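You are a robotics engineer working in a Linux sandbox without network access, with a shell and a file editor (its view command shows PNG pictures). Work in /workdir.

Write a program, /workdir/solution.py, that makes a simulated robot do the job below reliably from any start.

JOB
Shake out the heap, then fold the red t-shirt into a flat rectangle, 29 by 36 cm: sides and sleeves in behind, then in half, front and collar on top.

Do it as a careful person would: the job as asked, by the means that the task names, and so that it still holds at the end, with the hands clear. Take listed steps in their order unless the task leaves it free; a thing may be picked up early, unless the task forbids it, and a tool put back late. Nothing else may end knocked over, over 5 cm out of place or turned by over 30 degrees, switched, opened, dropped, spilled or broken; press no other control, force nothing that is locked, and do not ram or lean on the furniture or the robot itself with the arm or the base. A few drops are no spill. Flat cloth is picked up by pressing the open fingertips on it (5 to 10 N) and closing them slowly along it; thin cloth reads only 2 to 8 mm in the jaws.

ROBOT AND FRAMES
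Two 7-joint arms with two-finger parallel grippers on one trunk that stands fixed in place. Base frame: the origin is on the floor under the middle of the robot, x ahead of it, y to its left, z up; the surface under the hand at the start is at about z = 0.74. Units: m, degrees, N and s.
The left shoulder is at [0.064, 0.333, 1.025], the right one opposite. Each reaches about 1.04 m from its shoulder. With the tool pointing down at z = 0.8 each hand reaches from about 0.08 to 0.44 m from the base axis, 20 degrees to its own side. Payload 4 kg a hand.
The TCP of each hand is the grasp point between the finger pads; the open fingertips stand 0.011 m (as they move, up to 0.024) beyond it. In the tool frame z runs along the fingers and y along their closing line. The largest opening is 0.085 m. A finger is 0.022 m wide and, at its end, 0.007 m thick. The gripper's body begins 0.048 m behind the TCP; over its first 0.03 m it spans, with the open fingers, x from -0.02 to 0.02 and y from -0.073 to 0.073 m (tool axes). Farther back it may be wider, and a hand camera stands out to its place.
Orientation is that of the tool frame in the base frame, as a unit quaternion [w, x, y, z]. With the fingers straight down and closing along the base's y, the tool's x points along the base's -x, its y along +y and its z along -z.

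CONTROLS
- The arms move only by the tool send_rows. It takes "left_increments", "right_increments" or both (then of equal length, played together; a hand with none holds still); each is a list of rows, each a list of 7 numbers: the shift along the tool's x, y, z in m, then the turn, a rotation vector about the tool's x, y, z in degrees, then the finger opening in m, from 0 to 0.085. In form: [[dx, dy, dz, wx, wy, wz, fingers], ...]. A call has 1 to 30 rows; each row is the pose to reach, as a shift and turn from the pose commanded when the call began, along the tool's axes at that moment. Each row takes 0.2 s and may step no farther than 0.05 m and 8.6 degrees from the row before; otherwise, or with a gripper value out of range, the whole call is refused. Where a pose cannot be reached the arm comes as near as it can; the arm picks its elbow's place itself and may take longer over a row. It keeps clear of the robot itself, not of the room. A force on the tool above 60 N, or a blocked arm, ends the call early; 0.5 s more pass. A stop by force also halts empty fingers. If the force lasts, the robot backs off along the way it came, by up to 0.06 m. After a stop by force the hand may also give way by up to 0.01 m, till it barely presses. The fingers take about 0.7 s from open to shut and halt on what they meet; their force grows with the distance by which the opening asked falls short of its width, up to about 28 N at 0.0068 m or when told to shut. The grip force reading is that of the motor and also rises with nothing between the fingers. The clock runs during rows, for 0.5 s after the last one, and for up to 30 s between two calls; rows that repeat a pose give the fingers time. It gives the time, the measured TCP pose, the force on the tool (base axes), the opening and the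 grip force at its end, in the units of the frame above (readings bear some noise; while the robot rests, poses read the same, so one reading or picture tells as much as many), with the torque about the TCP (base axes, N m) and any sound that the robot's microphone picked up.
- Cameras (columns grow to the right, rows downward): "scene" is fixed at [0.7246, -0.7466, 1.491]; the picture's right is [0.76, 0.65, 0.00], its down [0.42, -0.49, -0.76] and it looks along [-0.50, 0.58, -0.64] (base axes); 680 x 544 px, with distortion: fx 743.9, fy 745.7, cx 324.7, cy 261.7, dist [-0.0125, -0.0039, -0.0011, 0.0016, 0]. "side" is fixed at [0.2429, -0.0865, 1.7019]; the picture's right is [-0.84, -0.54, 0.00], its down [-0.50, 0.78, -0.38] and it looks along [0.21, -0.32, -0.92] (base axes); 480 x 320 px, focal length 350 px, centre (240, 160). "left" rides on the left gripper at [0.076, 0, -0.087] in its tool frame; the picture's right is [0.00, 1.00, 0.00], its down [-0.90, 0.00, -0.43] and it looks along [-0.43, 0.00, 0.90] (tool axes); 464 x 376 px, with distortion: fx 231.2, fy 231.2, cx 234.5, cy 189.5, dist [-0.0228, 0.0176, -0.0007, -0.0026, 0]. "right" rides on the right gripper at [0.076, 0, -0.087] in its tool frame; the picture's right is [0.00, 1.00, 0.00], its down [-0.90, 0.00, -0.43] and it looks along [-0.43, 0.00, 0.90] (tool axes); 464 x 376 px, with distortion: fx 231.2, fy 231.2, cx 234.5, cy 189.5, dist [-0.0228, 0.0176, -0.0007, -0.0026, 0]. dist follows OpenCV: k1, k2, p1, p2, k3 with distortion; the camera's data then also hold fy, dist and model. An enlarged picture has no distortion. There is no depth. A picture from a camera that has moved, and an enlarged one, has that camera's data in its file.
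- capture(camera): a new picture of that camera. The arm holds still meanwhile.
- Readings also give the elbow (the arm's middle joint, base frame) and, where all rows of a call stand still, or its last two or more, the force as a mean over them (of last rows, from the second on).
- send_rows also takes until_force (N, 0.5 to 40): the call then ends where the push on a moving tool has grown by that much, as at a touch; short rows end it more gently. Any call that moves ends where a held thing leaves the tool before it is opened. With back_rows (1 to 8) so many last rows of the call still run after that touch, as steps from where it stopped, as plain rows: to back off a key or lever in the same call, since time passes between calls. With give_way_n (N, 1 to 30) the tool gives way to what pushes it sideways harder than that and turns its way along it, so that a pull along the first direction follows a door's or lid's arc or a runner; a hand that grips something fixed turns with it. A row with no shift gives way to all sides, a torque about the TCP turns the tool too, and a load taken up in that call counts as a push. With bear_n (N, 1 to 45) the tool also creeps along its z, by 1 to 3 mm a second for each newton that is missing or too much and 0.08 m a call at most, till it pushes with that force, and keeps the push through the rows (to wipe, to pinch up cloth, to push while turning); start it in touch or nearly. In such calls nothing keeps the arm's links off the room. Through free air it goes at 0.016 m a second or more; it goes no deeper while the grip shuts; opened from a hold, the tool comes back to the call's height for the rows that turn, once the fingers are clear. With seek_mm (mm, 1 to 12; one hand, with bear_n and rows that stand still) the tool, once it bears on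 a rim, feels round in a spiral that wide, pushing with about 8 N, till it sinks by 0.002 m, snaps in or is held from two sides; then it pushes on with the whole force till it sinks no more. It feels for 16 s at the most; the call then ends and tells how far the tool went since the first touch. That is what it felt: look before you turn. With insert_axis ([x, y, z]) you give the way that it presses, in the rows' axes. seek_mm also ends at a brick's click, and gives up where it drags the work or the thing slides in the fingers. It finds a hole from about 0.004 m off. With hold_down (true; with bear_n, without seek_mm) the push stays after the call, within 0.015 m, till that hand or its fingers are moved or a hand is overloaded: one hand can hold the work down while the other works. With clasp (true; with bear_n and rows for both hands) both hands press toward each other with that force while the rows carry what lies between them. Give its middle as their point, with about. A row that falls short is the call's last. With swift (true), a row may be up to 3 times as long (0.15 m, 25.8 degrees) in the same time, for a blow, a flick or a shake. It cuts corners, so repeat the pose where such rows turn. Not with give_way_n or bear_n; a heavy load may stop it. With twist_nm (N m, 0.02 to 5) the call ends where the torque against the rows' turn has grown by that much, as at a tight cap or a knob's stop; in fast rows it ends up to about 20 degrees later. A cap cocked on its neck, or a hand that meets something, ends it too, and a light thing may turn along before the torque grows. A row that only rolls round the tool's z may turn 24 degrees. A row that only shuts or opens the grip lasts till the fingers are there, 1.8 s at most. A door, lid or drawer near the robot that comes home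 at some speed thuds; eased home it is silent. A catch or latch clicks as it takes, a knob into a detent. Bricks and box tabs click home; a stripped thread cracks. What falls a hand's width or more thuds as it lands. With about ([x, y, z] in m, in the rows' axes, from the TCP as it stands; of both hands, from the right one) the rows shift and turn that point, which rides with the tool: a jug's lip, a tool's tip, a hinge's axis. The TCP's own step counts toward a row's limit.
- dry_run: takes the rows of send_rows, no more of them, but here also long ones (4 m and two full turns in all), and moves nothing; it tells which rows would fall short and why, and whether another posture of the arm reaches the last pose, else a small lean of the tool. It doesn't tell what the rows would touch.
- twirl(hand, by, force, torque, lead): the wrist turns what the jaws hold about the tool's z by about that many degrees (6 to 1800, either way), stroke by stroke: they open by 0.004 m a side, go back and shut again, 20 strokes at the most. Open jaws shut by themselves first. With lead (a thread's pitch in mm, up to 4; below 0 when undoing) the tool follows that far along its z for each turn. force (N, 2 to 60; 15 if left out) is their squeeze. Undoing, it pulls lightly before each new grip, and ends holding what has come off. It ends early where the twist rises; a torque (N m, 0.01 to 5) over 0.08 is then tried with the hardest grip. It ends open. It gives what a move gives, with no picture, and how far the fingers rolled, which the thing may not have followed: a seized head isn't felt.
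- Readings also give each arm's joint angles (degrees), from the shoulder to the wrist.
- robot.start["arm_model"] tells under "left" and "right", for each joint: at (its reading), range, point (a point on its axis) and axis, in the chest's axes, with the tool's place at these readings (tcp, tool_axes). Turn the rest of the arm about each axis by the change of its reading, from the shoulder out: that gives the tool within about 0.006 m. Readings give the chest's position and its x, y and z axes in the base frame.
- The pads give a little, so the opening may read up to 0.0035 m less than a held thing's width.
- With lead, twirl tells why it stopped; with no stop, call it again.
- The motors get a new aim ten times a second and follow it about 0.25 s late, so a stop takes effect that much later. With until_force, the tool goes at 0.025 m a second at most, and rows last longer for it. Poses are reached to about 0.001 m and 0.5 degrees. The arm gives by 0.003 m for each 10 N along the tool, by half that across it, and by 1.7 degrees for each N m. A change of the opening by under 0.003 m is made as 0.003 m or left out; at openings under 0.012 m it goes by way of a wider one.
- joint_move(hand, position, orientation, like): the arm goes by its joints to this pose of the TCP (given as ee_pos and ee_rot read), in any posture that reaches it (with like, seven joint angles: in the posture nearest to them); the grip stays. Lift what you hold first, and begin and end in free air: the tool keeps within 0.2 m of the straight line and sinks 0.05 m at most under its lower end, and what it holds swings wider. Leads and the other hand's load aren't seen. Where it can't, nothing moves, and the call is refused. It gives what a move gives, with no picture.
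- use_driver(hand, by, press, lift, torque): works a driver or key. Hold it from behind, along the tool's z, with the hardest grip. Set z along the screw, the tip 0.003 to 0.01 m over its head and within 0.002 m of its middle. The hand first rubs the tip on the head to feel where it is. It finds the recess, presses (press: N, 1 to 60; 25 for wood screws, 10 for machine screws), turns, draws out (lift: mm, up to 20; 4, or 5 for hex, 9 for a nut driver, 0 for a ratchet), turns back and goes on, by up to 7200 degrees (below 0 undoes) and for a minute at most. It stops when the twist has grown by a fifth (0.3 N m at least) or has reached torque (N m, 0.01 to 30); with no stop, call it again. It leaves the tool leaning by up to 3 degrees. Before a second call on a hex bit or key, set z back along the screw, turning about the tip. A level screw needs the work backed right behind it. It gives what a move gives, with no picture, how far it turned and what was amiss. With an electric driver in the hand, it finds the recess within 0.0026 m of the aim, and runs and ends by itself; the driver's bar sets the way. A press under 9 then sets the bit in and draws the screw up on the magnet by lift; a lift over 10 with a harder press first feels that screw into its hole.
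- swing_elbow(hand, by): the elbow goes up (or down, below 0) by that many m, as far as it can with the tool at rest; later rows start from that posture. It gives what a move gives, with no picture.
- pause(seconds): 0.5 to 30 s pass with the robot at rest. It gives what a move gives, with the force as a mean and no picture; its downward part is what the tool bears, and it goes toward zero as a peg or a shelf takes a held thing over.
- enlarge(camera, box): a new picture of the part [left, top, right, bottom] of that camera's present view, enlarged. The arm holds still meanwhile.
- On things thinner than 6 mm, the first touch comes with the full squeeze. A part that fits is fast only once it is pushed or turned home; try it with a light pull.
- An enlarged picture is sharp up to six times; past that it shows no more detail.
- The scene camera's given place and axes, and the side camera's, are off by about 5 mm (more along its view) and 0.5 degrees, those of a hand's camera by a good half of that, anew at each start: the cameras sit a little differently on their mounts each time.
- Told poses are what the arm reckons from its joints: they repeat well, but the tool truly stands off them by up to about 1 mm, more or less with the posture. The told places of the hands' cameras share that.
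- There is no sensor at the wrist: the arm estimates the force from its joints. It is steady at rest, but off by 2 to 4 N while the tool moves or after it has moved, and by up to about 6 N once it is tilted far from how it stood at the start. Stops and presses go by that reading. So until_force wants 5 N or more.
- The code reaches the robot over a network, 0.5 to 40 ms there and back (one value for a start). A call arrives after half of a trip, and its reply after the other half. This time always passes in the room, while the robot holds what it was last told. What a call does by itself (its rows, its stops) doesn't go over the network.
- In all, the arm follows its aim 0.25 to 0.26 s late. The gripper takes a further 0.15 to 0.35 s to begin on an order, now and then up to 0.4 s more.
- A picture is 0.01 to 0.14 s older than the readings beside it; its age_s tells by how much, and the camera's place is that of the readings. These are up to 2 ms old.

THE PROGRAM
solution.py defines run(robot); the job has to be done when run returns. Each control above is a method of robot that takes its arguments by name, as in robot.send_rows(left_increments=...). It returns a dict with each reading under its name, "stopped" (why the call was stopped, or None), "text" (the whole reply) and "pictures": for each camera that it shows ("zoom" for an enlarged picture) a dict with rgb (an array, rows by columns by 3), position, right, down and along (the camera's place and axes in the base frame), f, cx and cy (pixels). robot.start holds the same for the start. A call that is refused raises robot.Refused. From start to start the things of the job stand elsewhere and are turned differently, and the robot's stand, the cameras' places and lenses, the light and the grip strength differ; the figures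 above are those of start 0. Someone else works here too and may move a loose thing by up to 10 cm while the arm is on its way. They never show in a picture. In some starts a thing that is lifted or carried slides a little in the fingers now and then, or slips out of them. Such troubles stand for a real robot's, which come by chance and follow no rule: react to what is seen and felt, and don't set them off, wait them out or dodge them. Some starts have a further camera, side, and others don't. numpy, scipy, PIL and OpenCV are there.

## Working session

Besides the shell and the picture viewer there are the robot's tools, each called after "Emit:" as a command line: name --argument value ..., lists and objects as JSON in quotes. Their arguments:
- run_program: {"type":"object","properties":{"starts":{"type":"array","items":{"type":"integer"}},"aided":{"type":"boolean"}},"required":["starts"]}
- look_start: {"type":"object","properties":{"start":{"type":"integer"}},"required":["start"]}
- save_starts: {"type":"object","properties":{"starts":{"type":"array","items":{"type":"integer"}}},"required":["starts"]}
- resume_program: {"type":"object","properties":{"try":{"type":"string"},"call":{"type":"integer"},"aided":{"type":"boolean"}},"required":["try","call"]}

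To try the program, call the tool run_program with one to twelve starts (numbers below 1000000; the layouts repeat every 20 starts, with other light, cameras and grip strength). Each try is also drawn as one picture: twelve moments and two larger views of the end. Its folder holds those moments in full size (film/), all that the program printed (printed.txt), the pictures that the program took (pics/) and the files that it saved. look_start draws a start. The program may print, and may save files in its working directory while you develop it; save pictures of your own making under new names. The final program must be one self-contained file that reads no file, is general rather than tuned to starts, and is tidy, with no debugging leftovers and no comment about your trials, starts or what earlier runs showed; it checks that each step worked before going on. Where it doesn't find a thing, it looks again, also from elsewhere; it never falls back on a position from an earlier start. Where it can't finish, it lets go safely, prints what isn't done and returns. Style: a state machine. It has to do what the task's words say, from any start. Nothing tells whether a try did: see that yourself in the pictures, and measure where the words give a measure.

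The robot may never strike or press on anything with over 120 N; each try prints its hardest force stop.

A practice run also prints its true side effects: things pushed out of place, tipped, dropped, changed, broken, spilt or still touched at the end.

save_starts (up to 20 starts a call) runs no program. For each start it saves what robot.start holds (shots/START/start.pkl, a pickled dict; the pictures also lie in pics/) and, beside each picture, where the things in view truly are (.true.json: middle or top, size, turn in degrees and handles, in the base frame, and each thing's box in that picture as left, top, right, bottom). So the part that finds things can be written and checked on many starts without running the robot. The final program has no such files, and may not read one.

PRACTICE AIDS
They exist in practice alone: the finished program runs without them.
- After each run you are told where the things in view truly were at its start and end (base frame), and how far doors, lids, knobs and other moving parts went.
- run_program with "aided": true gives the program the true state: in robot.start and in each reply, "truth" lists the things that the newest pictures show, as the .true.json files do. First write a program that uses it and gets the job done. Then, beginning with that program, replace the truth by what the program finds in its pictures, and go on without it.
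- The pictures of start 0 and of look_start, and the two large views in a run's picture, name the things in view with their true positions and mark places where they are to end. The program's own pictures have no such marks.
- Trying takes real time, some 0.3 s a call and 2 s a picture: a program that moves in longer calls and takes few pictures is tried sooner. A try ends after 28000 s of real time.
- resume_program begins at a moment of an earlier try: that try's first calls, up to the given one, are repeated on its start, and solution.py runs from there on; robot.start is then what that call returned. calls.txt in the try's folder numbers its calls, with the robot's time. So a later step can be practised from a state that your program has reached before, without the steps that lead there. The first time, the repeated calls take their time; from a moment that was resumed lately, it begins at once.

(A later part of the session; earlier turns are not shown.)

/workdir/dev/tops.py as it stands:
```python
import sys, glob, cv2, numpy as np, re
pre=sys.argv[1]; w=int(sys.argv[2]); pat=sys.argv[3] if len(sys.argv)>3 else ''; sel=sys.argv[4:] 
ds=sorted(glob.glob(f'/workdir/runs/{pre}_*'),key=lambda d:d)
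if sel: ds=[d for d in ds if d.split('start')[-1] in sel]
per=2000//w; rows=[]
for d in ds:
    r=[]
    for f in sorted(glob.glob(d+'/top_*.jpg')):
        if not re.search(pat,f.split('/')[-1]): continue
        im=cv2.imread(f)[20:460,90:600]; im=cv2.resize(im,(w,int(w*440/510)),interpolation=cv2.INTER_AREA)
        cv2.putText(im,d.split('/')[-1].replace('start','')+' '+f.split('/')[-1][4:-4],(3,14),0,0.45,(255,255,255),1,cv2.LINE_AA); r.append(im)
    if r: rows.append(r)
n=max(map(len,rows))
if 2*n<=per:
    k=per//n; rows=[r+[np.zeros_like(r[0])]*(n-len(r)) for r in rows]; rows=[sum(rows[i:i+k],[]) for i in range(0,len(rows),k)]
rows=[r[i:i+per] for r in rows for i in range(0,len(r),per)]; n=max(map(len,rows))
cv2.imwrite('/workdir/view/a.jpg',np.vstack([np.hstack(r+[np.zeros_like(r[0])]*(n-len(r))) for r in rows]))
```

View /workdir/view/a.jpg

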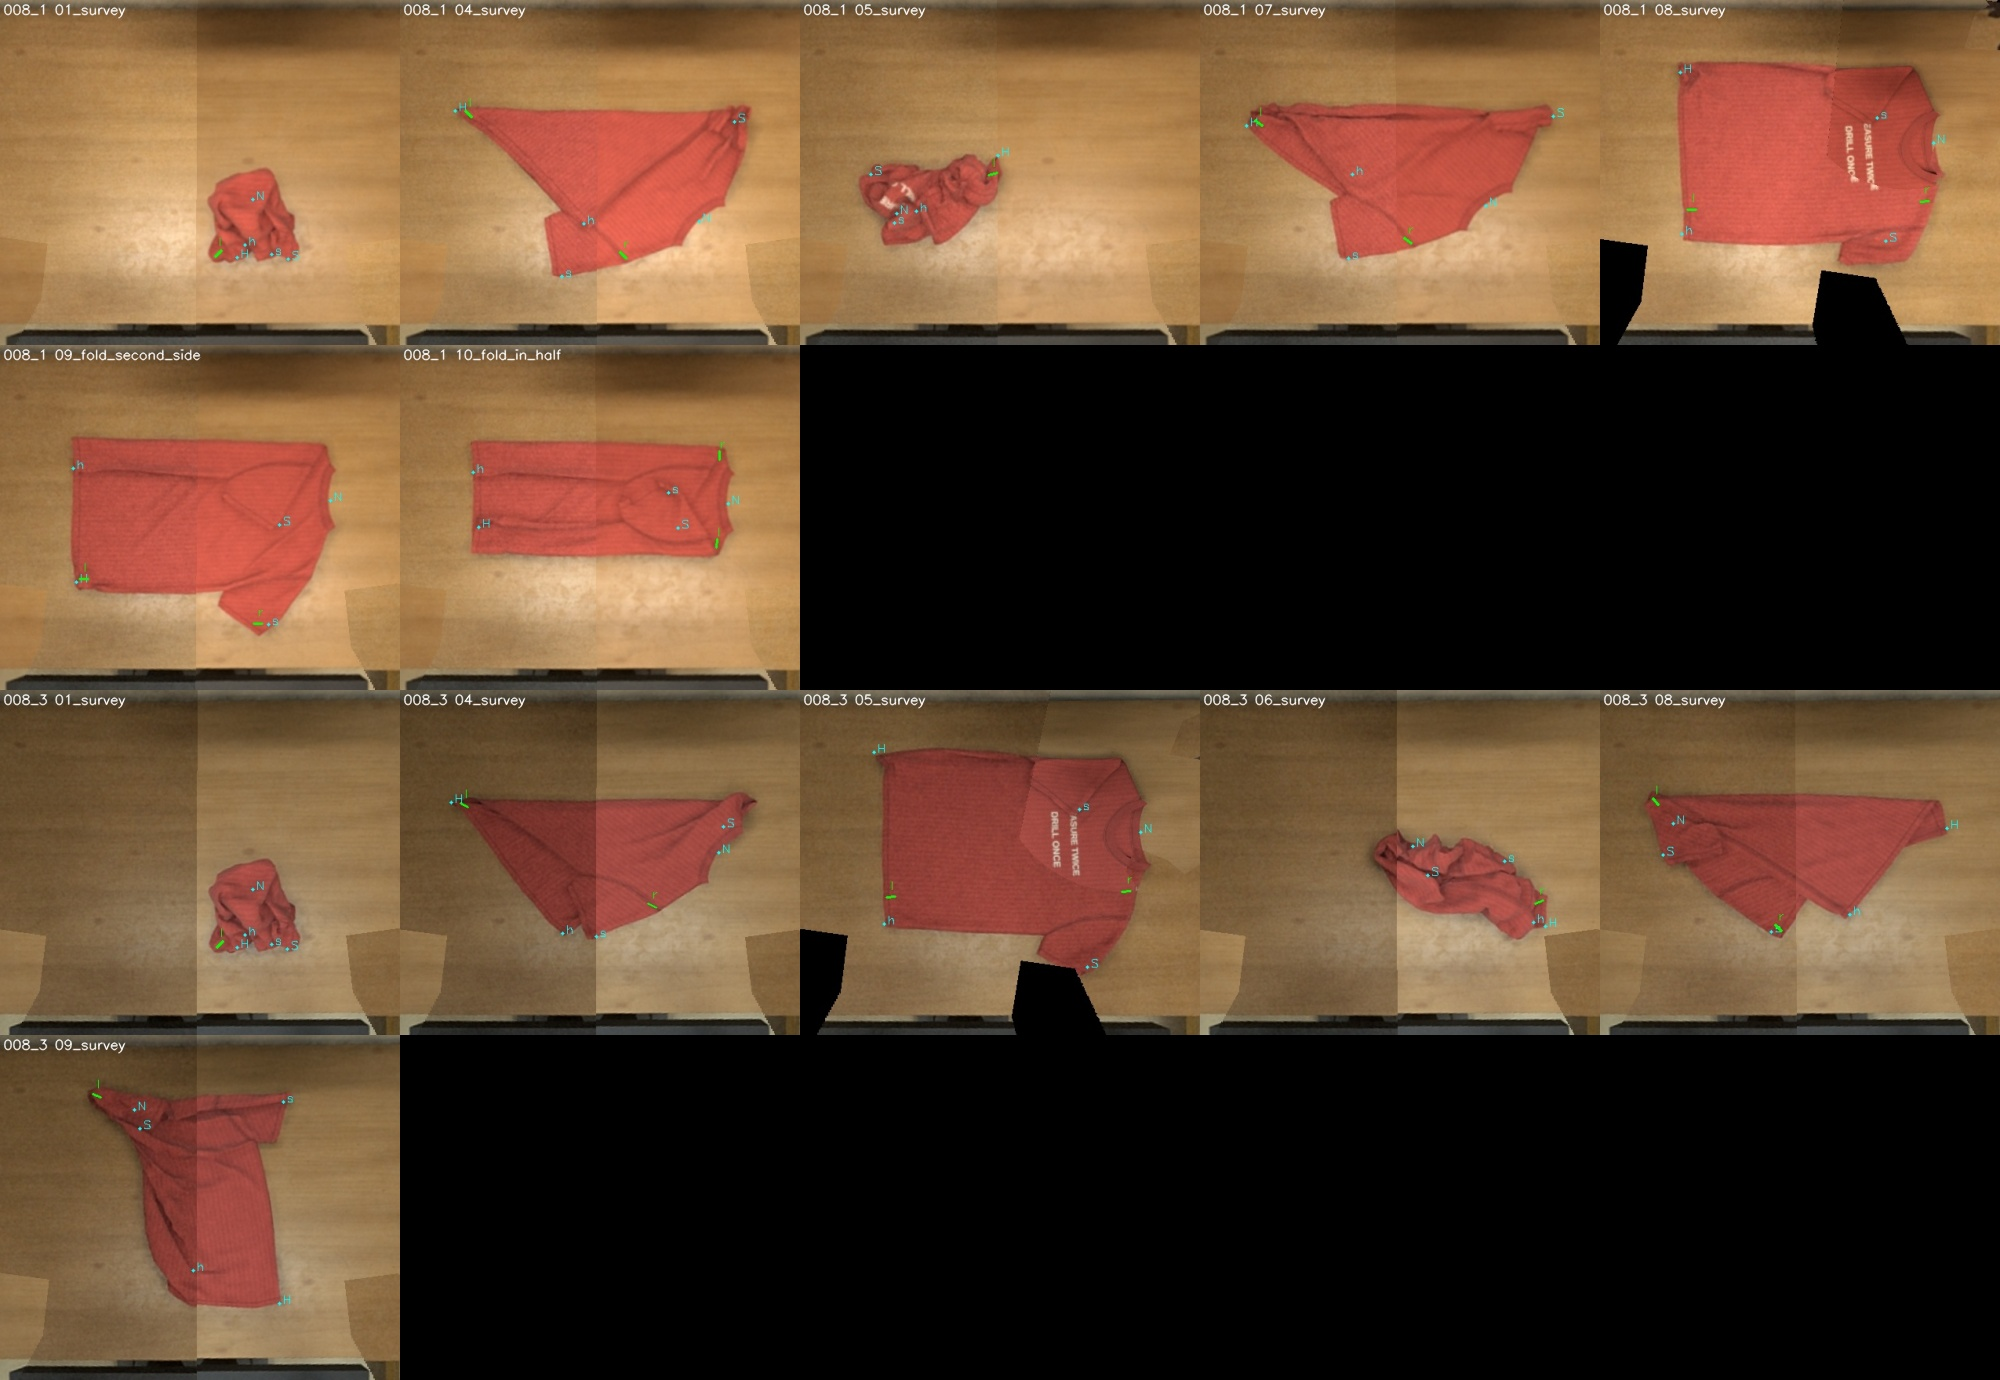

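```bash
cd /workdir; cat shots/0/pics/*scene*.true.json | head -80; ls shots/0 shots/0/pics
```

```text
{"time_s": 0.0, "things": [{"name": "red work t-shirt", "centre": [0.445, -0.25, 0.782], "corners": [[0.34, -0.186, 0.761], [0.374, -0.39, 0.743], [0.567, -0.312, 0.745], [0.509, -0.162, 0.794]], "top_z": 0.871, "own_corners": [[0.333, -0.259, 0.743], [0.462, -0.227, 0.741], [0.352, -0.373, 0.741], [0.373, -0.188, 0.741]], "lies_open": 0.13, "neck": [0.571, -0.281, 0.743], "box": [293, 323, 520, 531]}]}shots/0:
pics
start.pkl

shots/0/pics:
000_left.json
000_left.png
000_left.true.json
000_right.json
000_right.png
000_right.true.json
000_scene.json
000_scene.png
000_scene.true.json
000_side.json
000_side.png
000_side.true.json
```

```bash
cd /workdir; python3 dev/tops.py 008 400 'survey|fold' 0 2; cp view/a.jpg view/b.jpg; python3 dev/tops.py 008 400 'survey|fold' 4 5; for s in 0 2 4 5; do echo == $s; grep -E "VIEW|STATE|STOP.*(left the|limit|blocked)" runs/008_start$s/log.txt | grep -v "STATE survey" | cut -c1-130; done
```

```text
== 0
STATE begin
   VIEW 1 call 5 area 0.040 rect [0.228 0.229] fill 0.76 collar 6.9 up -56 face False hem 0.000 6.9
STATE shake_out
   VIEW 2 call 11 area 0.075 rect [0.242 0.472] fill 0.66 collar 4.2 up 171 face False hem 0.000 15.0
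   VIEW 3 call 19 area 0.129 rect [0.227 0.759] fill 0.75 collar 4.1 up 164 face False hem 0.000 13.0
   VIEW 4 call 31 area 0.213 rect [0.459 0.769] fill 0.60 collar 3.9 up 141 face False hem 0.713 11.6
STATE open_halves
   VIEW 5 call 45 area 0.267 rect [0.609 0.635] fill 0.69 collar 1.8 up 108 face True hem 0.604 12.6
STATE spread
   VIEW 6 call 58 area 0.280 rect [0.557 0.66 ] fill 0.76 collar 3.2 up 88 face False hem 0.688 6.2
STATE shake_out
   VIEW 7 call 64 area 0.105 rect [0.218 0.735] fill 0.65 collar 3.9 up -15 face False hem 0.000 11.9
STATE recover
   VIEW 8 call 74 area 0.088 rect [0.21 0.57] fill 0.73 collar 4.7 up 28 face False hem 0.000 18.0
STATE shake_out
   VIEW 9 call 80 area 0.103 rect [0.234 0.656] fill 0.67 collar 4.0 up -165 face False hem 0.000 14.7
   VIEW 10 call 88 area 0.105 rect [0.226 0.692] fill 0.67 collar 4.3 up 13 face False hem 0.000 14.7
   VIEW 11 call 96 area 0.115 rect [0.238 0.708] fill 0.68 collar 4.3 up 4 face False hem 0.000 19.3
== 2
STATE begin
   VIEW 1 call 5 area 0.040 rect [0.232 0.234] fill 0.74 collar 7.2 up 80 face False hem 0.000 8.7
STATE shake_out
   VIEW 2 call 11 area 0.077 rect [0.216 0.473] fill 0.75 collar 5.1 up 2 face False hem 0.000 15.9
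   VIEW 3 call 19 area 0.129 rect [0.276 0.765] fill 0.61 collar 4.7 up -174 face True hem 0.000 6.1
   VIEW 4 call 31 area 0.201 rect [0.437 0.772] fill 0.60 collar 1.2 up 135 face False hem 0.724 14.0
STATE spread
   STOP stopped in row 4 (right hand): the force on the tool passed its limit at 60 N (the readings are from after the
   STOP stopped (right hand): the arm was blocked; the commanded pose is now the measured one
   VIEW 5 call 47 area 0.253 rect [0.553 0.663] fill 0.69 collar 1.1 up 92 face True hem 0.594 16.8
STATE spread
STATE recover
   VIEW 6 call 55 area 0.253 rect [0.551 0.659] fill 0.70 collar 1.1 up 91 face True hem 0.589 18.4
STATE spread
   VIEW 7 call 68 area 0.238 rect [0.533 0.631] fill 0.71 collar 1.6 up 95 face False hem 0.625 14.7
STATE spread
   VIEW 8 call 81 area 0.257 rect [0.523 0.654] fill 0.75 collar 2.5 up 100 face True hem 0.702 8.6
STATE spread
   VIEW 9 call 94 area 0.288 rect [0.532 0.659] fill 0.82 collar 2.8 up 87 face False hem 0.698 6.3
STATE spread
== 4
STATE begin
   VIEW 1 call 5 area 0.040 rect [0.229 0.232] fill 0.75 collar 7.7 up 124 face False hem 0.000 10.3
STATE shake_out
   VIEW 2 call 11 area 0.092 rect [0.186 0.716] fill 0.69 collar 4.8 up -170 face False hem 0.000 13.4
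   STOP stopped in row 11 (right hand): the held thing left the tool; the commanded pose is now the measured one
STATE recover
   VIEW 3 call 20 area 0.071 rect [0.23  0.498] fill 0.62 collar 5.9 up -23 face True hem 0.000 9.2
STATE shake_out
   VIEW 4 call 26 area 0.101 rect [0.192 0.708] fill 0.74 collar 4.0 up -14 face False hem 0.000 16.0
   VIEW 5 call 38 area 0.162 rect [0.327 0.729] fill 0.68 collar 5.4 up 129 face False hem 0.697 10.2
STATE open_halves
   VIEW 6 call 50 area 0.219 rect [0.419 0.604] fill 0.87 collar 4.7 up 5 face False hem 0.630 5.6
STATE shake_out
   VIEW 7 call 56 area 0.127 rect [0.239 0.728] fill 0.73 collar 3.8 up -7 face False hem 0.000 18.1
   VIEW 8 call 68 area 0.161 rect [0.343 0.72 ] fill 0.65 collar 5.0 up -132 face True hem 0.724 6.0
STATE open_halves
   VIEW 9 call 81 area 0.212 rect [0.448 0.584] fill 0.81 collar 4.0 up -115 face True hem 0.000 21.6
STATE shake_out
   VIEW 10 call 87 area 0.116 rect [0.241 0.674] fill 0.71 collar 3.6 up -167 face False hem 0.000 20.0
   VIEW 11 call 95 area 0.108 rect [0.23  0.676] fill 0.69 collar 4.3 up 175 face False hem 0.000 21.5
   VIEW 12 call 103 area 0.133 rect [0.271 0.73 ] fill 0.67 collar 4.7 up -15 face False hem 0.000 21.1
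== 5
STATE begin
   VIEW 1 call 5 area 0.036 rect [0.212 0.22 ] fill 0.76 collar 7.3 up 122 face False hem 0.000 7.1
STATE shake_out
   VIEW 2 call 11 area 0.072 rect [0.194 0.529] fill 0.70 collar 4.8 up 144 face False hem 0.000 16.2
   VIEW 3 call 19 area 0.093 rect [0.198 0.717] fill 0.66 collar 4.9 up -164 face False hem 0.000 20.8
   VIEW 4 call 27 area 0.103 rect [0.216 0.731] fill 0.65 collar 5.1 up -179 face False hem 0.000 22.0
   VIEW 5 call 39 area 0.129 rect [0.329 0.751] fill 0.52 collar 5.9 up -142 face False hem 0.655 5.4
STATE shake_out
   VIEW 6 call 45 area 0.093 rect [0.185 0.761] fill 0.66 collar 5.2 up -7 face False hem 0.000 5.4
   VIEW 7 call 57 area 0.117 rect [0.293 0.769] fill 0.52 collar 4.5 up 157 face False hem 0.000 11.2
STATE shake_out
   VIEW 8 call 63 area 0.097 rect [0.233 0.75 ] fill 0.55 collar 4.9 up 10 face False hem 0.000 15.7
   VIEW 9 call 75 area 0.178 rect [0.44  0.773] fill 0.52 collar 1.3 up 128 face True hem 0.699 18.1
STATE spread
   VIEW 10 call 88 area 0.233 rect [0.539 0.67 ] fill 0.65 collar 1.6 up 88 face False hem 0.560 15.1
STATE spread
```

View /workdir/view/b.jpg

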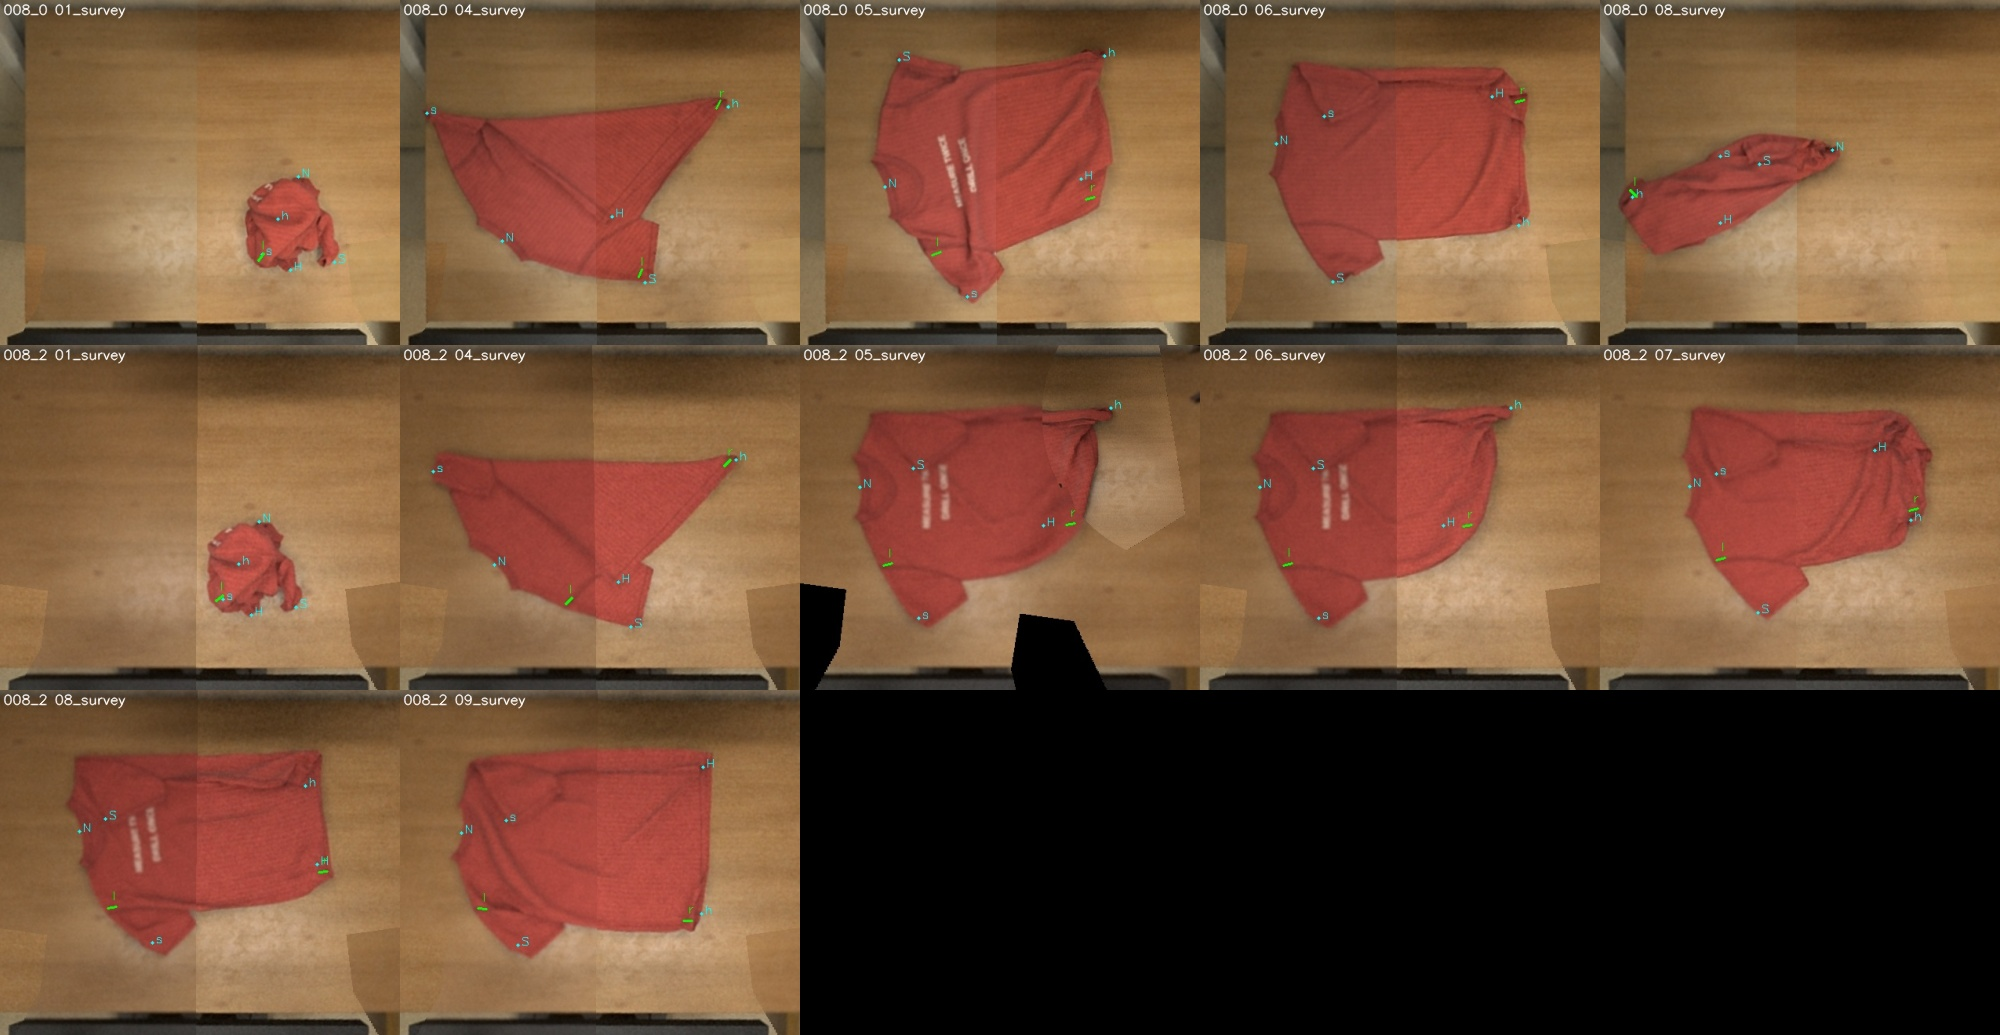

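View /workdir/view/a.jpg

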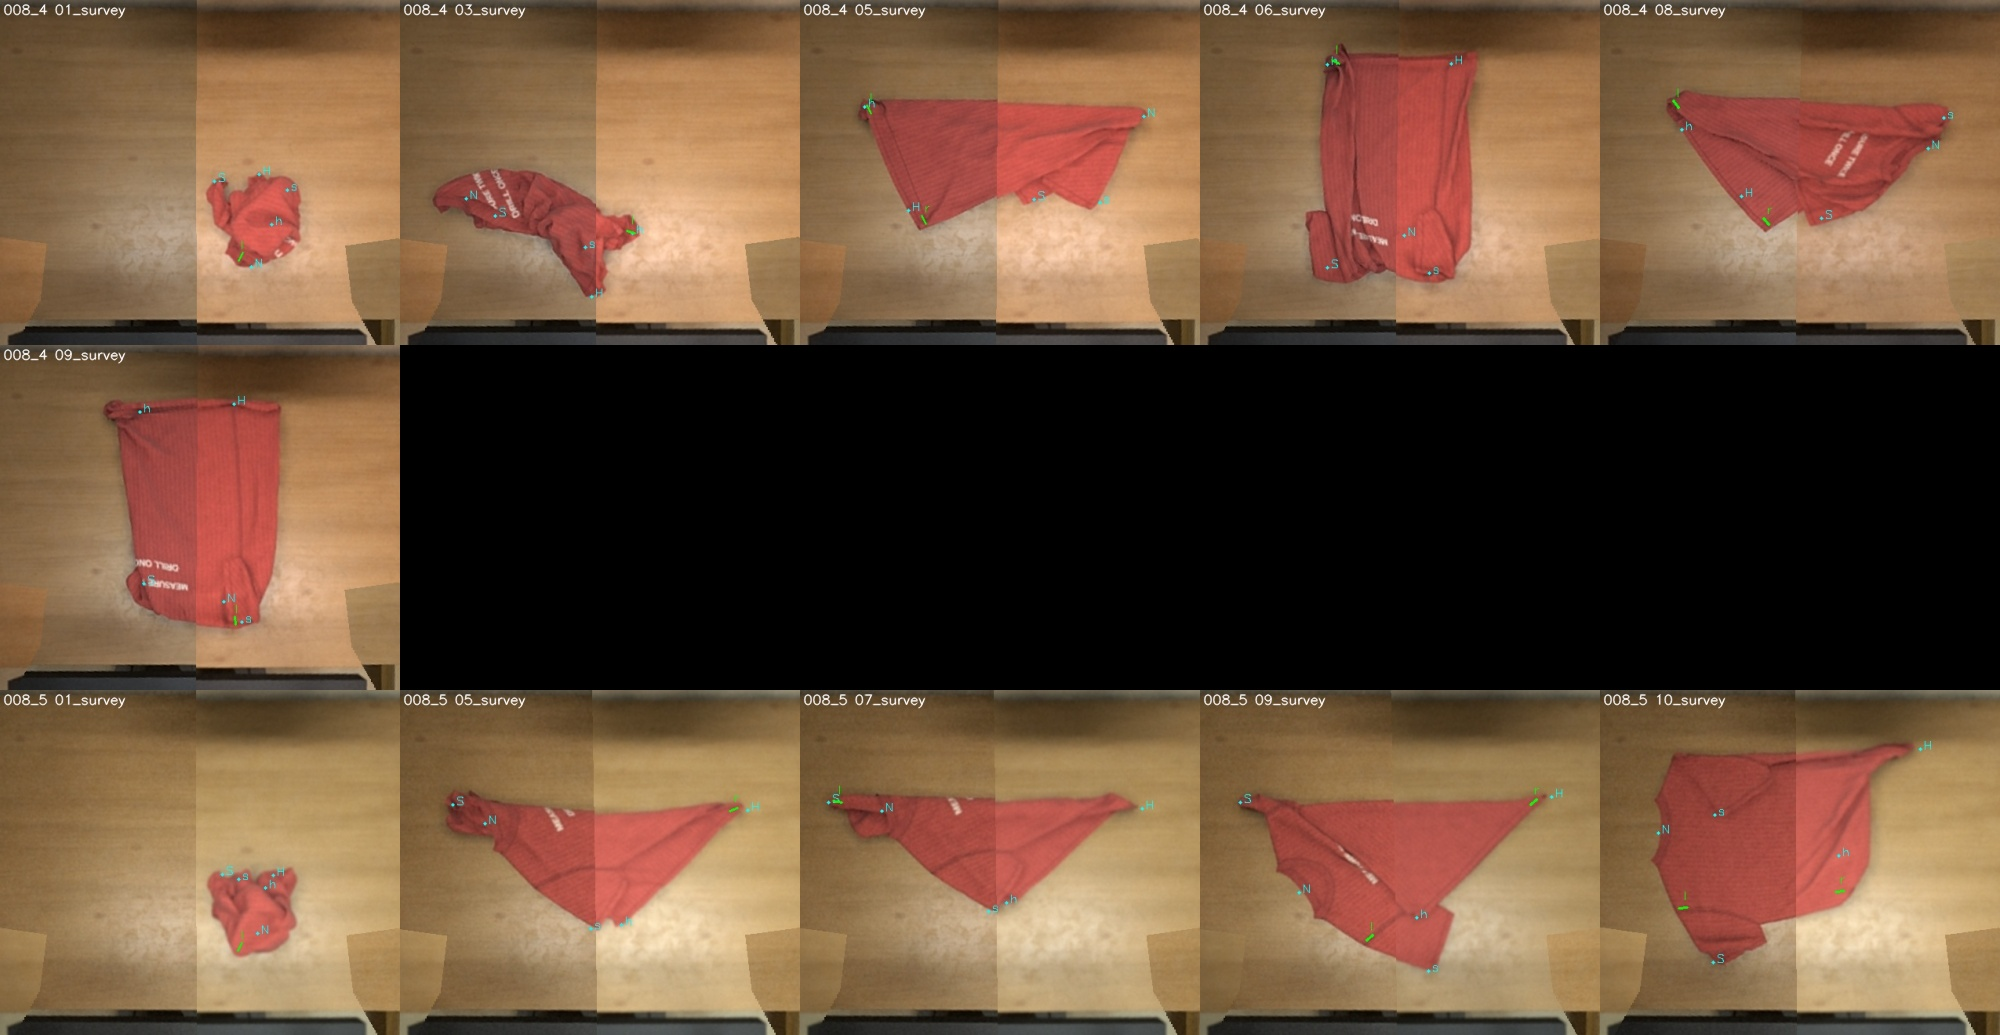

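```bash
cd /workdir; for s in 2 5 3; do echo == $s; awk '/STATE spread/{c++} c==1' runs/008_start$s/log.txt | head -16 | cut -c1-200; done; ls runs/008_start2/film runs/008_start5/film
```

```text
== 2
STATE spread
#32 pinch/s11 3.2s r9 t89.4 |l [0.369 0.053 0.77 ] F[1,1,2] o44.8 q[27,41,-21,112,27,32,-18] |r [ 0.719 -0.354  0.77 ] F[1,1,1] o45.2 q[8,65,26,53,-26,68,-34]
#33 pinch/s4 6.2s r101 t95.6 |l [0.369 0.052 0.767] F[1,0,7] o7.2 q[28,41,-21,112,27,32,-18] |r [ 0.721 -0.353  0.766] F[2,1,7] o4.0 q[8,65,26,53,-26,66,-34]
#34 shake_and_lay/s10 3.5s r66 t99.1 |l [0.473 0.239 1.438] F[3,1,1] o3.2 q[-28,-22,-27,80,-8,54,87] |r [ 0.473 -0.279  1.438] F[2,1,2] o3.6 q[53,-21,14,82,44,64,-128]
#35 shake_and_lay/s2 2.9s r41 t102.0 |l [0.473 0.283 1.437] F[4,-2,1] o3.2 q[-22,-21,-17,82,-11,53,94] |r [ 0.474 -0.323  1.437] F[1,5,0] o3.6 q[54,-24,19,83,41,62,-120]
   STOP stopped in row 2 (left hand): the force on the tool changed by as much as was asked; the commanded pose now li
#36 shake_and_lay/s1 0.7s r11 t102.7 |l [0.47  0.277 1.44 ] F[3,-1,0] o3.2 q[-23,-22,-19,82,-9,53,92] |r [ 0.47  -0.317  1.44 ] F[2,2,0] o3.6 q[52,-24,17,83,42,62,-122]
#37 shake/s6 2.8s r53 t105.5 |l [0.47  0.277 1.44 ] F[1,-1,-2] o3.2 q[-19,-21,-17,82,-6,53,89] |r [ 0.47  -0.316  1.44 ] F[0,3,0] o3.6 q[51,-24,17,83,41,62,-122]
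#38 shake_and_lay/s16 1.9s r31 t107.4 |l [0.264 0.276 1.385] F[3,-1,-1] o3.2 q[-24,-17,-25,55,-1,117,88] |r [ 0.265 -0.316  1.384] F[2,2,1] o3.6 q[35,-19,23,57,-2,117,-103]
   TEXT left hand out of reach, approached as far as the arm can: row 4 (row 4: joint 6 at its end (1 is at the shoulder); short by 0.026 m and 5.0 degrees)
   TEXT right hand out of reach, approached as far as the arm can: row 4 (row 4: joint 6 at its end (1 is at the shoulder); short by 0.025 m and 5.0 degrees)
#39 shake_and_lay/s12 0.8s r12 t108.2 |l [0.253 0.275 1.354] F[4,0,0] o3.2 q[-19,-18,-19,61,-5,117,87] |r [ 0.262 -0.317  1.372] F[2,0,0] o3.6 q[28,-18,18,59,-1,117,-101]
   TEXT right hand out of reach, approached as far as the arm can: row 1 (row 1: joint 6 at its end (1 is at the shoulder); short by 0.021 m and 6.0 degrees)
#40 shake_and_lay/s10 3.3s r62 t111.5 |l [0.827 0.278 0.776] F[1,0,0] o3.2 q[-2,74,-21,31,20,65,81] |r [ 0.829 -0.313  0.781] F[1,2,2] o3.6 q[6,72,20,33,-21,65,-84]
#41 release/s1 1.9s r40 t113.4 |l [0.827 0.278 0.776] F[2,1,0] o35.2 q[-2,74,-21,32,20,65,81] |r [ 0.828 -0.314  0.779] F[1,0,0] o34.8 q[6,72,20,33,-21,65,-84]
#42 release/s4 2.1s r34 t115.5 |l [0.827 0.279 0.864] F[2,1,0] o35.2 q[-1,70,-22,24,18,76,83] |r [ 0.828 -0.314  0.87 ] F[0,-1,0] o34.8 q[5,68,21,25,-20,77,-86]
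== 5
STATE spread
#76 pinch/s11 3.9s r9 t206.2 |l [0.388 0.046 0.771] F[-1,1,0] o45.3 q[35,40,-9,108,11,32,0] |r [ 0.736 -0.37   0.771] F[1,0,-2] o44.7 q[5,67,26,46,-26,71,-36]
#77 pinch/s4 6.2s r52 t212.4 |l [0.389 0.045 0.767] F[-1,0,7] o4.8 q[35,41,-8,109,11,31,0] |r [ 0.737 -0.371  0.764] F[0,0,7] o5.7 q[5,68,26,46,-26,70,-36]
#78 shake_and_lay/s10 4.2s r40 t216.6 |l [0.475 0.24  1.435] F[-4,0,-1] o4.5 q[-20,-20,-25,81,0,53,81] |r [ 0.471 -0.278  1.433] F[-4,0,0] o4.8 q[52,-21,13,84,44,63,-127]
#79 shake_and_lay/s2 2.7s r19 t219.3 |l [0.474 0.28  1.434] F[-2,-4,-1] o4.5 q[-15,-21,-15,82,-4,52,88] |r [ 0.471 -0.318  1.432] F[-3,2,1] o4.8 q[52,-24,18,84,41,61,-122]
   STOP stopped in row 2 (left hand): the force on the tool changed by as much as was asked; the commanded pose now li
#80 shake_and_lay/s1 0.8s r5 t220.1 |l [0.47  0.273 1.44 ] F[0,-1,-1] o4.5 q[-16,-21,-16,81,-3,53,86] |r [ 0.47  -0.312  1.44 ] F[-3,1,1] o4.8 q[51,-24,16,83,42,62,-122]
#81 shake/s6 2.9s r26 t223.0 |l [0.47  0.274 1.441] F[-1,-3,-2] o4.5 q[-16,-21,-16,81,-3,54,86] |r [ 0.47  -0.313  1.44 ] F[-4,1,1] o4.8 q[52,-24,16,83,42,62,-122]
#82 shake_and_lay/s15 4.4s r32 t227.4 |l [0.269 0.272 1.384] F[0,0,1] o3.9 q[27,-15,13,56,-5,117,73] |r [ 0.275 -0.311  1.389] F[0,0,0] o4.5 q[-19,-15,-20,54,4,117,-89]
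   TEXT left hand out of reach, approached as far as the arm can: row 4 (row 4: joint 6 at its end (1 is at the shoulder); short by 0.028 m and 7.0 degrees)
   TEXT right hand out of reach, approached as far as the arm can: row 4 (row 4: joint 6 at its end (1 is at the shoulder); short by 0.036 m and 8.0 degrees)
#83 shake_and_lay/s11 4.7s r42 t232.1 |l [0.828 0.268 0.78 ] F[-2,-1,-1] o4.5 q[6,72,10,32,-13,65,91] |r [ 0.83  -0.313  0.78 ] F[0,0,1] o4.8 q[-2,72,-14,32,15,65,-96]
#84 release/s1 1.3s r13 t233.4 |l [0.827 0.268 0.781] F[-1,0,-1] o35.1 q[6,72,10,32,-13,64,91] |r [ 0.829 -0.314  0.78 ] F[0,-1,0] o35.7 q[-2,72,-14,32,15,65,-96]
#85 release/s4 1.5s r13 t234.9 |l [0.828 0.268 0.871] F[-2,-1,0] o35.1 q[5,68,10,24,-12,77,89] |r [ 0.829 -0.312  0.871] F[-1,0,0] o35.7 q[-1,69,-14,23,14,76,-94]
STATE survey
#86 look/s9 4.3s r9 t239.2 |l [0.362 0.14  1.38 ] F[-1,3,-1] o85.2 q[47,-2,-1,52,19,106,-30] |r [ 0.363 -0.179  1.381] F[-1,0,1] o85.2 q[-2,-6,-33,54,8,103,-19]
== 3
STATE spread
#32 pinch/s11 3.0s r8 t89.0 |l [0.728 0.316 0.772] F[0,2,0] o45.1 q[4,64,9,50,-9,66,-59] |r [ 0.474 -0.162  0.772] F[0,-2,1] o45.1 q[21,41,-2,106,3,33,38]
#33 pinch/s4 6.2s r103 t95.2 |l [0.73  0.314 0.767] F[1,1,7] o4.4 q[4,65,9,50,-9,66,-59] |r [ 0.475 -0.162  0.766] F[-1,-2,8] o3.3 q[21,41,-2,107,3,32,37]
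#34 shake_and_lay/s10 3.1s r56 t98.3 |l [0.472 0.24  1.436] F[5,-1,-3] o4.4 q[32,-17,-1,81,35,60,-125] |r [ 0.473 -0.28   1.436] F[-1,0,1] o3.0 q[-3,-20,-10,82,6,52,81]
#35 shake_and_lay/s2 3.1s r46 t101.4 |l [0.472 0.288 1.436] F[6,-4,-1] o4.4 q[35,-21,8,83,31,57,-117] |r [ 0.474 -0.33   1.436] F[-1,2,1] o3.0 q[3,-21,2,83,0,52,90]
   STOP stopped in row 2 (left hand): the force on the tool changed by as much as was asked; the commanded pose now li
#36 shake_and_lay/s1 0.7s r11 t102.1 |l [0.47  0.283 1.44 ] F[6,-1,-1] o4.4 q[33,-20,5,83,32,58,-119] |r [ 0.47  -0.323  1.44 ] F[-2,2,0] o3.0 q[1,-21,-1,83,2,52,88]
#37 shake/s6 2.9s r42 t105.0 |l [0.47  0.283 1.44 ] F[4,-3,-3] o4.4 q[32,-20,5,82,31,58,-118] |r [ 0.47  -0.322  1.44 ] F[-1,2,0] o3.0 q[1,-21,-1,82,3,53,87]
#38 shake_and_lay/s15 2.8s r40 t107.8 |l [0.271 0.281 1.387] F[3,-3,0] o4.4 q[39,-16,19,55,0,117,-110] |r [ 0.283 -0.322  1.389] F[0,2,2] o3.0 q[17,-14,11,54,0,117,84]
   TEXT left hand out of reach, approached as far as the arm can: row 4 (row 4: joint 6 at its end (1 is at the shoulder); short by 0.031 m and 7.0 degrees)
   TEXT right hand out of reach, approached as far as the arm can: row 4 (row 4: joint 6 at its end (1 is at the shoulder); short by 0.043 m and 10.0 degrees)
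#39 shake_and_lay/s11 3.5s r91 t111.3 |l [0.827 0.28  0.778] F[1,-3,0] o4.4 q[9,72,21,32,-21,65,-87] |r [ 0.828 -0.322  0.779] F[-2,2,2] o3.0 q[1,72,3,32,-3,64,90]
#40 release/s1 1.3s r20 t112.6 |l [0.828 0.28  0.778] F[2,0,-2] o35.2 q[9,72,21,32,-21,65,-87] |r [ 0.828 -0.322  0.778] F[-1,-1,3] o34.8 q[1,72,3,32,-3,64,90]
#41 release/s4 2.2s r6 t114.8 |l [0.827 0.278 0.868] F[2,0,0] o35.2 q[8,68,21,24,-20,77,-89] |r [ 0.828 -0.322  0.869] F[-1,1,2] o34.8 q[1,68,3,24,-2,76,90]
STATE survey
#42 look/s9 1.6s r2 t116.4 |l [0.749 0.261 1.022] F[2,0,6] o85.1 q[14,46,21,45,-15,76,-79] |r [ 0.749 -0.306  1.014] F[-1,0,1] o85.1 q[3,46,5,44,-5,76,82]
runs/008_start2/film:
00_0s.png
01_22s.png
02_42s.png
03_57s.png
04_78s.png
05_102s.png
06_123s.png
07_145s.png
08_175s.png
09_196s.png
10_230s.png
11_264s.png

runs/008_start5/film:
00_0s.png
01_26s.png
02_39s.png
03_59s.png
04_79s.png
05_99s.png
06_114s.png
07_140s.png
08_166s.png
09_197s.png
10_227s.png
11_265s.png
```

```bash
cd /workdir; ls runs/006_start0 runs/007_start1 | head -70; sed -n 1,137p dev/e5.py | grep -n "def \|START" | head -30
```

```text
runs/006_start0:
calls.txt
film
film.png
log.txt
pics
printed.txt
snap_001_left_heap.jpg
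snap_001_left_heap.pkl
snap_002_right_heap.jpg
snap_002_right_heap.pkl
snap_003_right_rope.jpg
snap_003_right_rope.pkl
snap_004_left_rope.jpg
snap_004_left_rope.pkl
snap_005_scene_hang2.jpg
snap_005_scene_hang2.pkl
snap_006_left_laid.jpg
snap_006_left_laid.pkl
snap_007_right_laid.jpg
snap_007_right_laid.pkl
snap_008_left_zoom.jpg
snap_008_left_zoom.pkl
snap_009_left_zoom.jpg
snap_009_left_zoom.pkl
snap_010_right_zoom.jpg
snap_010_right_zoom.pkl
snap_011_right_zoom.jpg
snap_011_right_zoom.pkl
snap_012_scene_hang2.jpg
snap_012_scene_hang2.pkl
snap_013_left_laid2.jpg
snap_013_left_laid2.pkl
snap_014_right_laid2.jpg
snap_014_right_laid2.pkl
snap_015_left_zoom.jpg
snap_015_left_zoom.pkl
snap_016_left_zoom.jpg
snap_016_left_zoom.pkl
snap_017_right_zoom.jpg
snap_017_right_zoom.pkl
snap_018_right_zoom.jpg
snap_018_right_zoom.pkl
snap_019_scene_hang2.jpg
snap_019_scene_hang2.pkl
snap_020_left_laid3.jpg
snap_020_left_laid3.pkl
snap_021_right_laid3.jpg
snap_021_right_laid3.pkl
snap_022_left_zoom.jpg
snap_022_left_zoom.pkl
snap_023_left_zoom.jpg
snap_023_left_zoom.pkl
snap_024_right_zoom.jpg
snap_024_right_zoom.pkl
snap_025_right_zoom.jpg
snap_025_right_zoom.pkl
solution.py
top_002_heap.jpg
top_003_rope.jpg
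top_004_rope.jpg
top_011_laid.jpg
top_018_laid2.jpg
top_025_laid3.jpg

runs/007_start1:
calls.txt
film
film.png
log.txt
1:START=int(os.getcwd().split('start')[-1].split('_')[0]) if 'start' in os.getcwd() else 0
3:def lookpose(h):
5:def save_top(R,im,tag,marks=()):
14:def top(R,hs,tag):
18:def look(R,tag,zoom=False):
29:def grip_rot(h,p,close):
34:def pinch(R,jobs,o=0.045):
38:    if START%2: R.go({**{h:[] for h in jobs},'rows':3},{h:[None,None,0.0] for h in jobs},bear_n=7,tag='pinchA')
44:def holds(R,hs): return all(R.last[h+'_opening']>0.0008 for h in hs)
45:def shake(R,hs,n=3):
51:def inward(f,tip,r=0.05):
53:def job(f,tip,d=0.02):
55:def rope(R,h):
71:def lay(R,drop,x1,wmax=0.85):
73:    def at(x,z,want,w):
90:def pair(R,ja,jb):
91:    def crosses(a,b):
98:def letgo(R): R.go({h:[None,None,0.05] for h in HANDS},tag='letgo')
99:def unfold(R):
112:def run(robot):
114:    R=Rig(robot); RNG=np.random.default_rng(START)
```

```bash
cd /workdir; python3 dev/tops.py 006 333 'laid'; sed -n 99,137p dev/e5.py
```

```text
def unfold(R):
    im,c,f=look(R,'heap'); mid=GRID[f>0].mean(0)
    a=RNG.uniform(0,2*np.pi); w=np.array([np.cos(a),np.sin(a)])
    j=job(f,c[np.argmax((c-mid)@w)],0.025); save_top(R,im,'heap',[j[0]])
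    h='left'
    if not pinch(R,{h:j}): return False
    for k in range(3):
        L=rope(R,h); print('span',L)
        if L is None: return False
        if k==2 or (k==1 and L>0.66): break
        R.go({h:[R.pos(h)+[0,0,0.003],None,0.06]},{h:[R.pos(h)+[0,0,0.01]],'rows':3},{h:[R.pos(h)+[0,0,0.15]]},fast=True,tag='release')
        h=OTHER[h]
    return lay(R,0.5,0.76)
def run(robot):
    global RNG
    R=Rig(robot); RNG=np.random.default_rng(START)
    for h in HANDS: R.jm(h,[0.50,0.30*SIDE[h],1.2],tool(0,25),[0,10,0,55,0,90,0])
    for k in range(2):
        if unfold(R): break
        letgo(R)
    ends=[R.pos(h)[:2] for h in HANDS]
    im,c,f=look(R,'laid',True)
    ends=[c[np.argmax(c@np.array([0.5,s*0.87]))] for s in (1,-1)]
    C=c[np.argmin(c[:,0])]; A=min(ends,key=lambda e:np.linalg.norm(e-C))
    ja,jb=job(f,A),job(f,C); save_top(R,im,'laid',[ja[0],jb[0]])
    if pair(R,ja,jb): lay(R,0.66,0.86,0.78)
    else: letgo(R)
    for k in range(2):
        im,c,f=look(R,'laid%d'%(k+2),True)
        t=[t for t in R.last['truth'] if 'own_corners' in t][0]
        H=np.array(t['own_corners'][:2])[:,:2]; N=np.array(t['neck'][:2]); ax=N-H.mean(0); ax/=np.linalg.norm(ax); lat=np.array([-ax[1],ax[0]])
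        up=((f>0)&(redmask(im)==0)).sum()>60; print('face up',up,'axis',ax)
        near=lambda p:c[np.argmin(np.linalg.norm(c-p,axis=1))]
        if (ax[0]>0.7 and up) or (ax[0]<-0.7 and not up): js=[job(f,near(p)) for p in H]
        else: js=[job(f,near(N+ax*0.02+lat*s*0.18),0.015) for s in (1,-1)]
        save_top(R,im,'laid%d'%(k+2),[j[0] for j in js])
        if k==1: break
        if pair(R,*js): lay(R,0.68,0.88,0.52)
        else: letgo(R)
```

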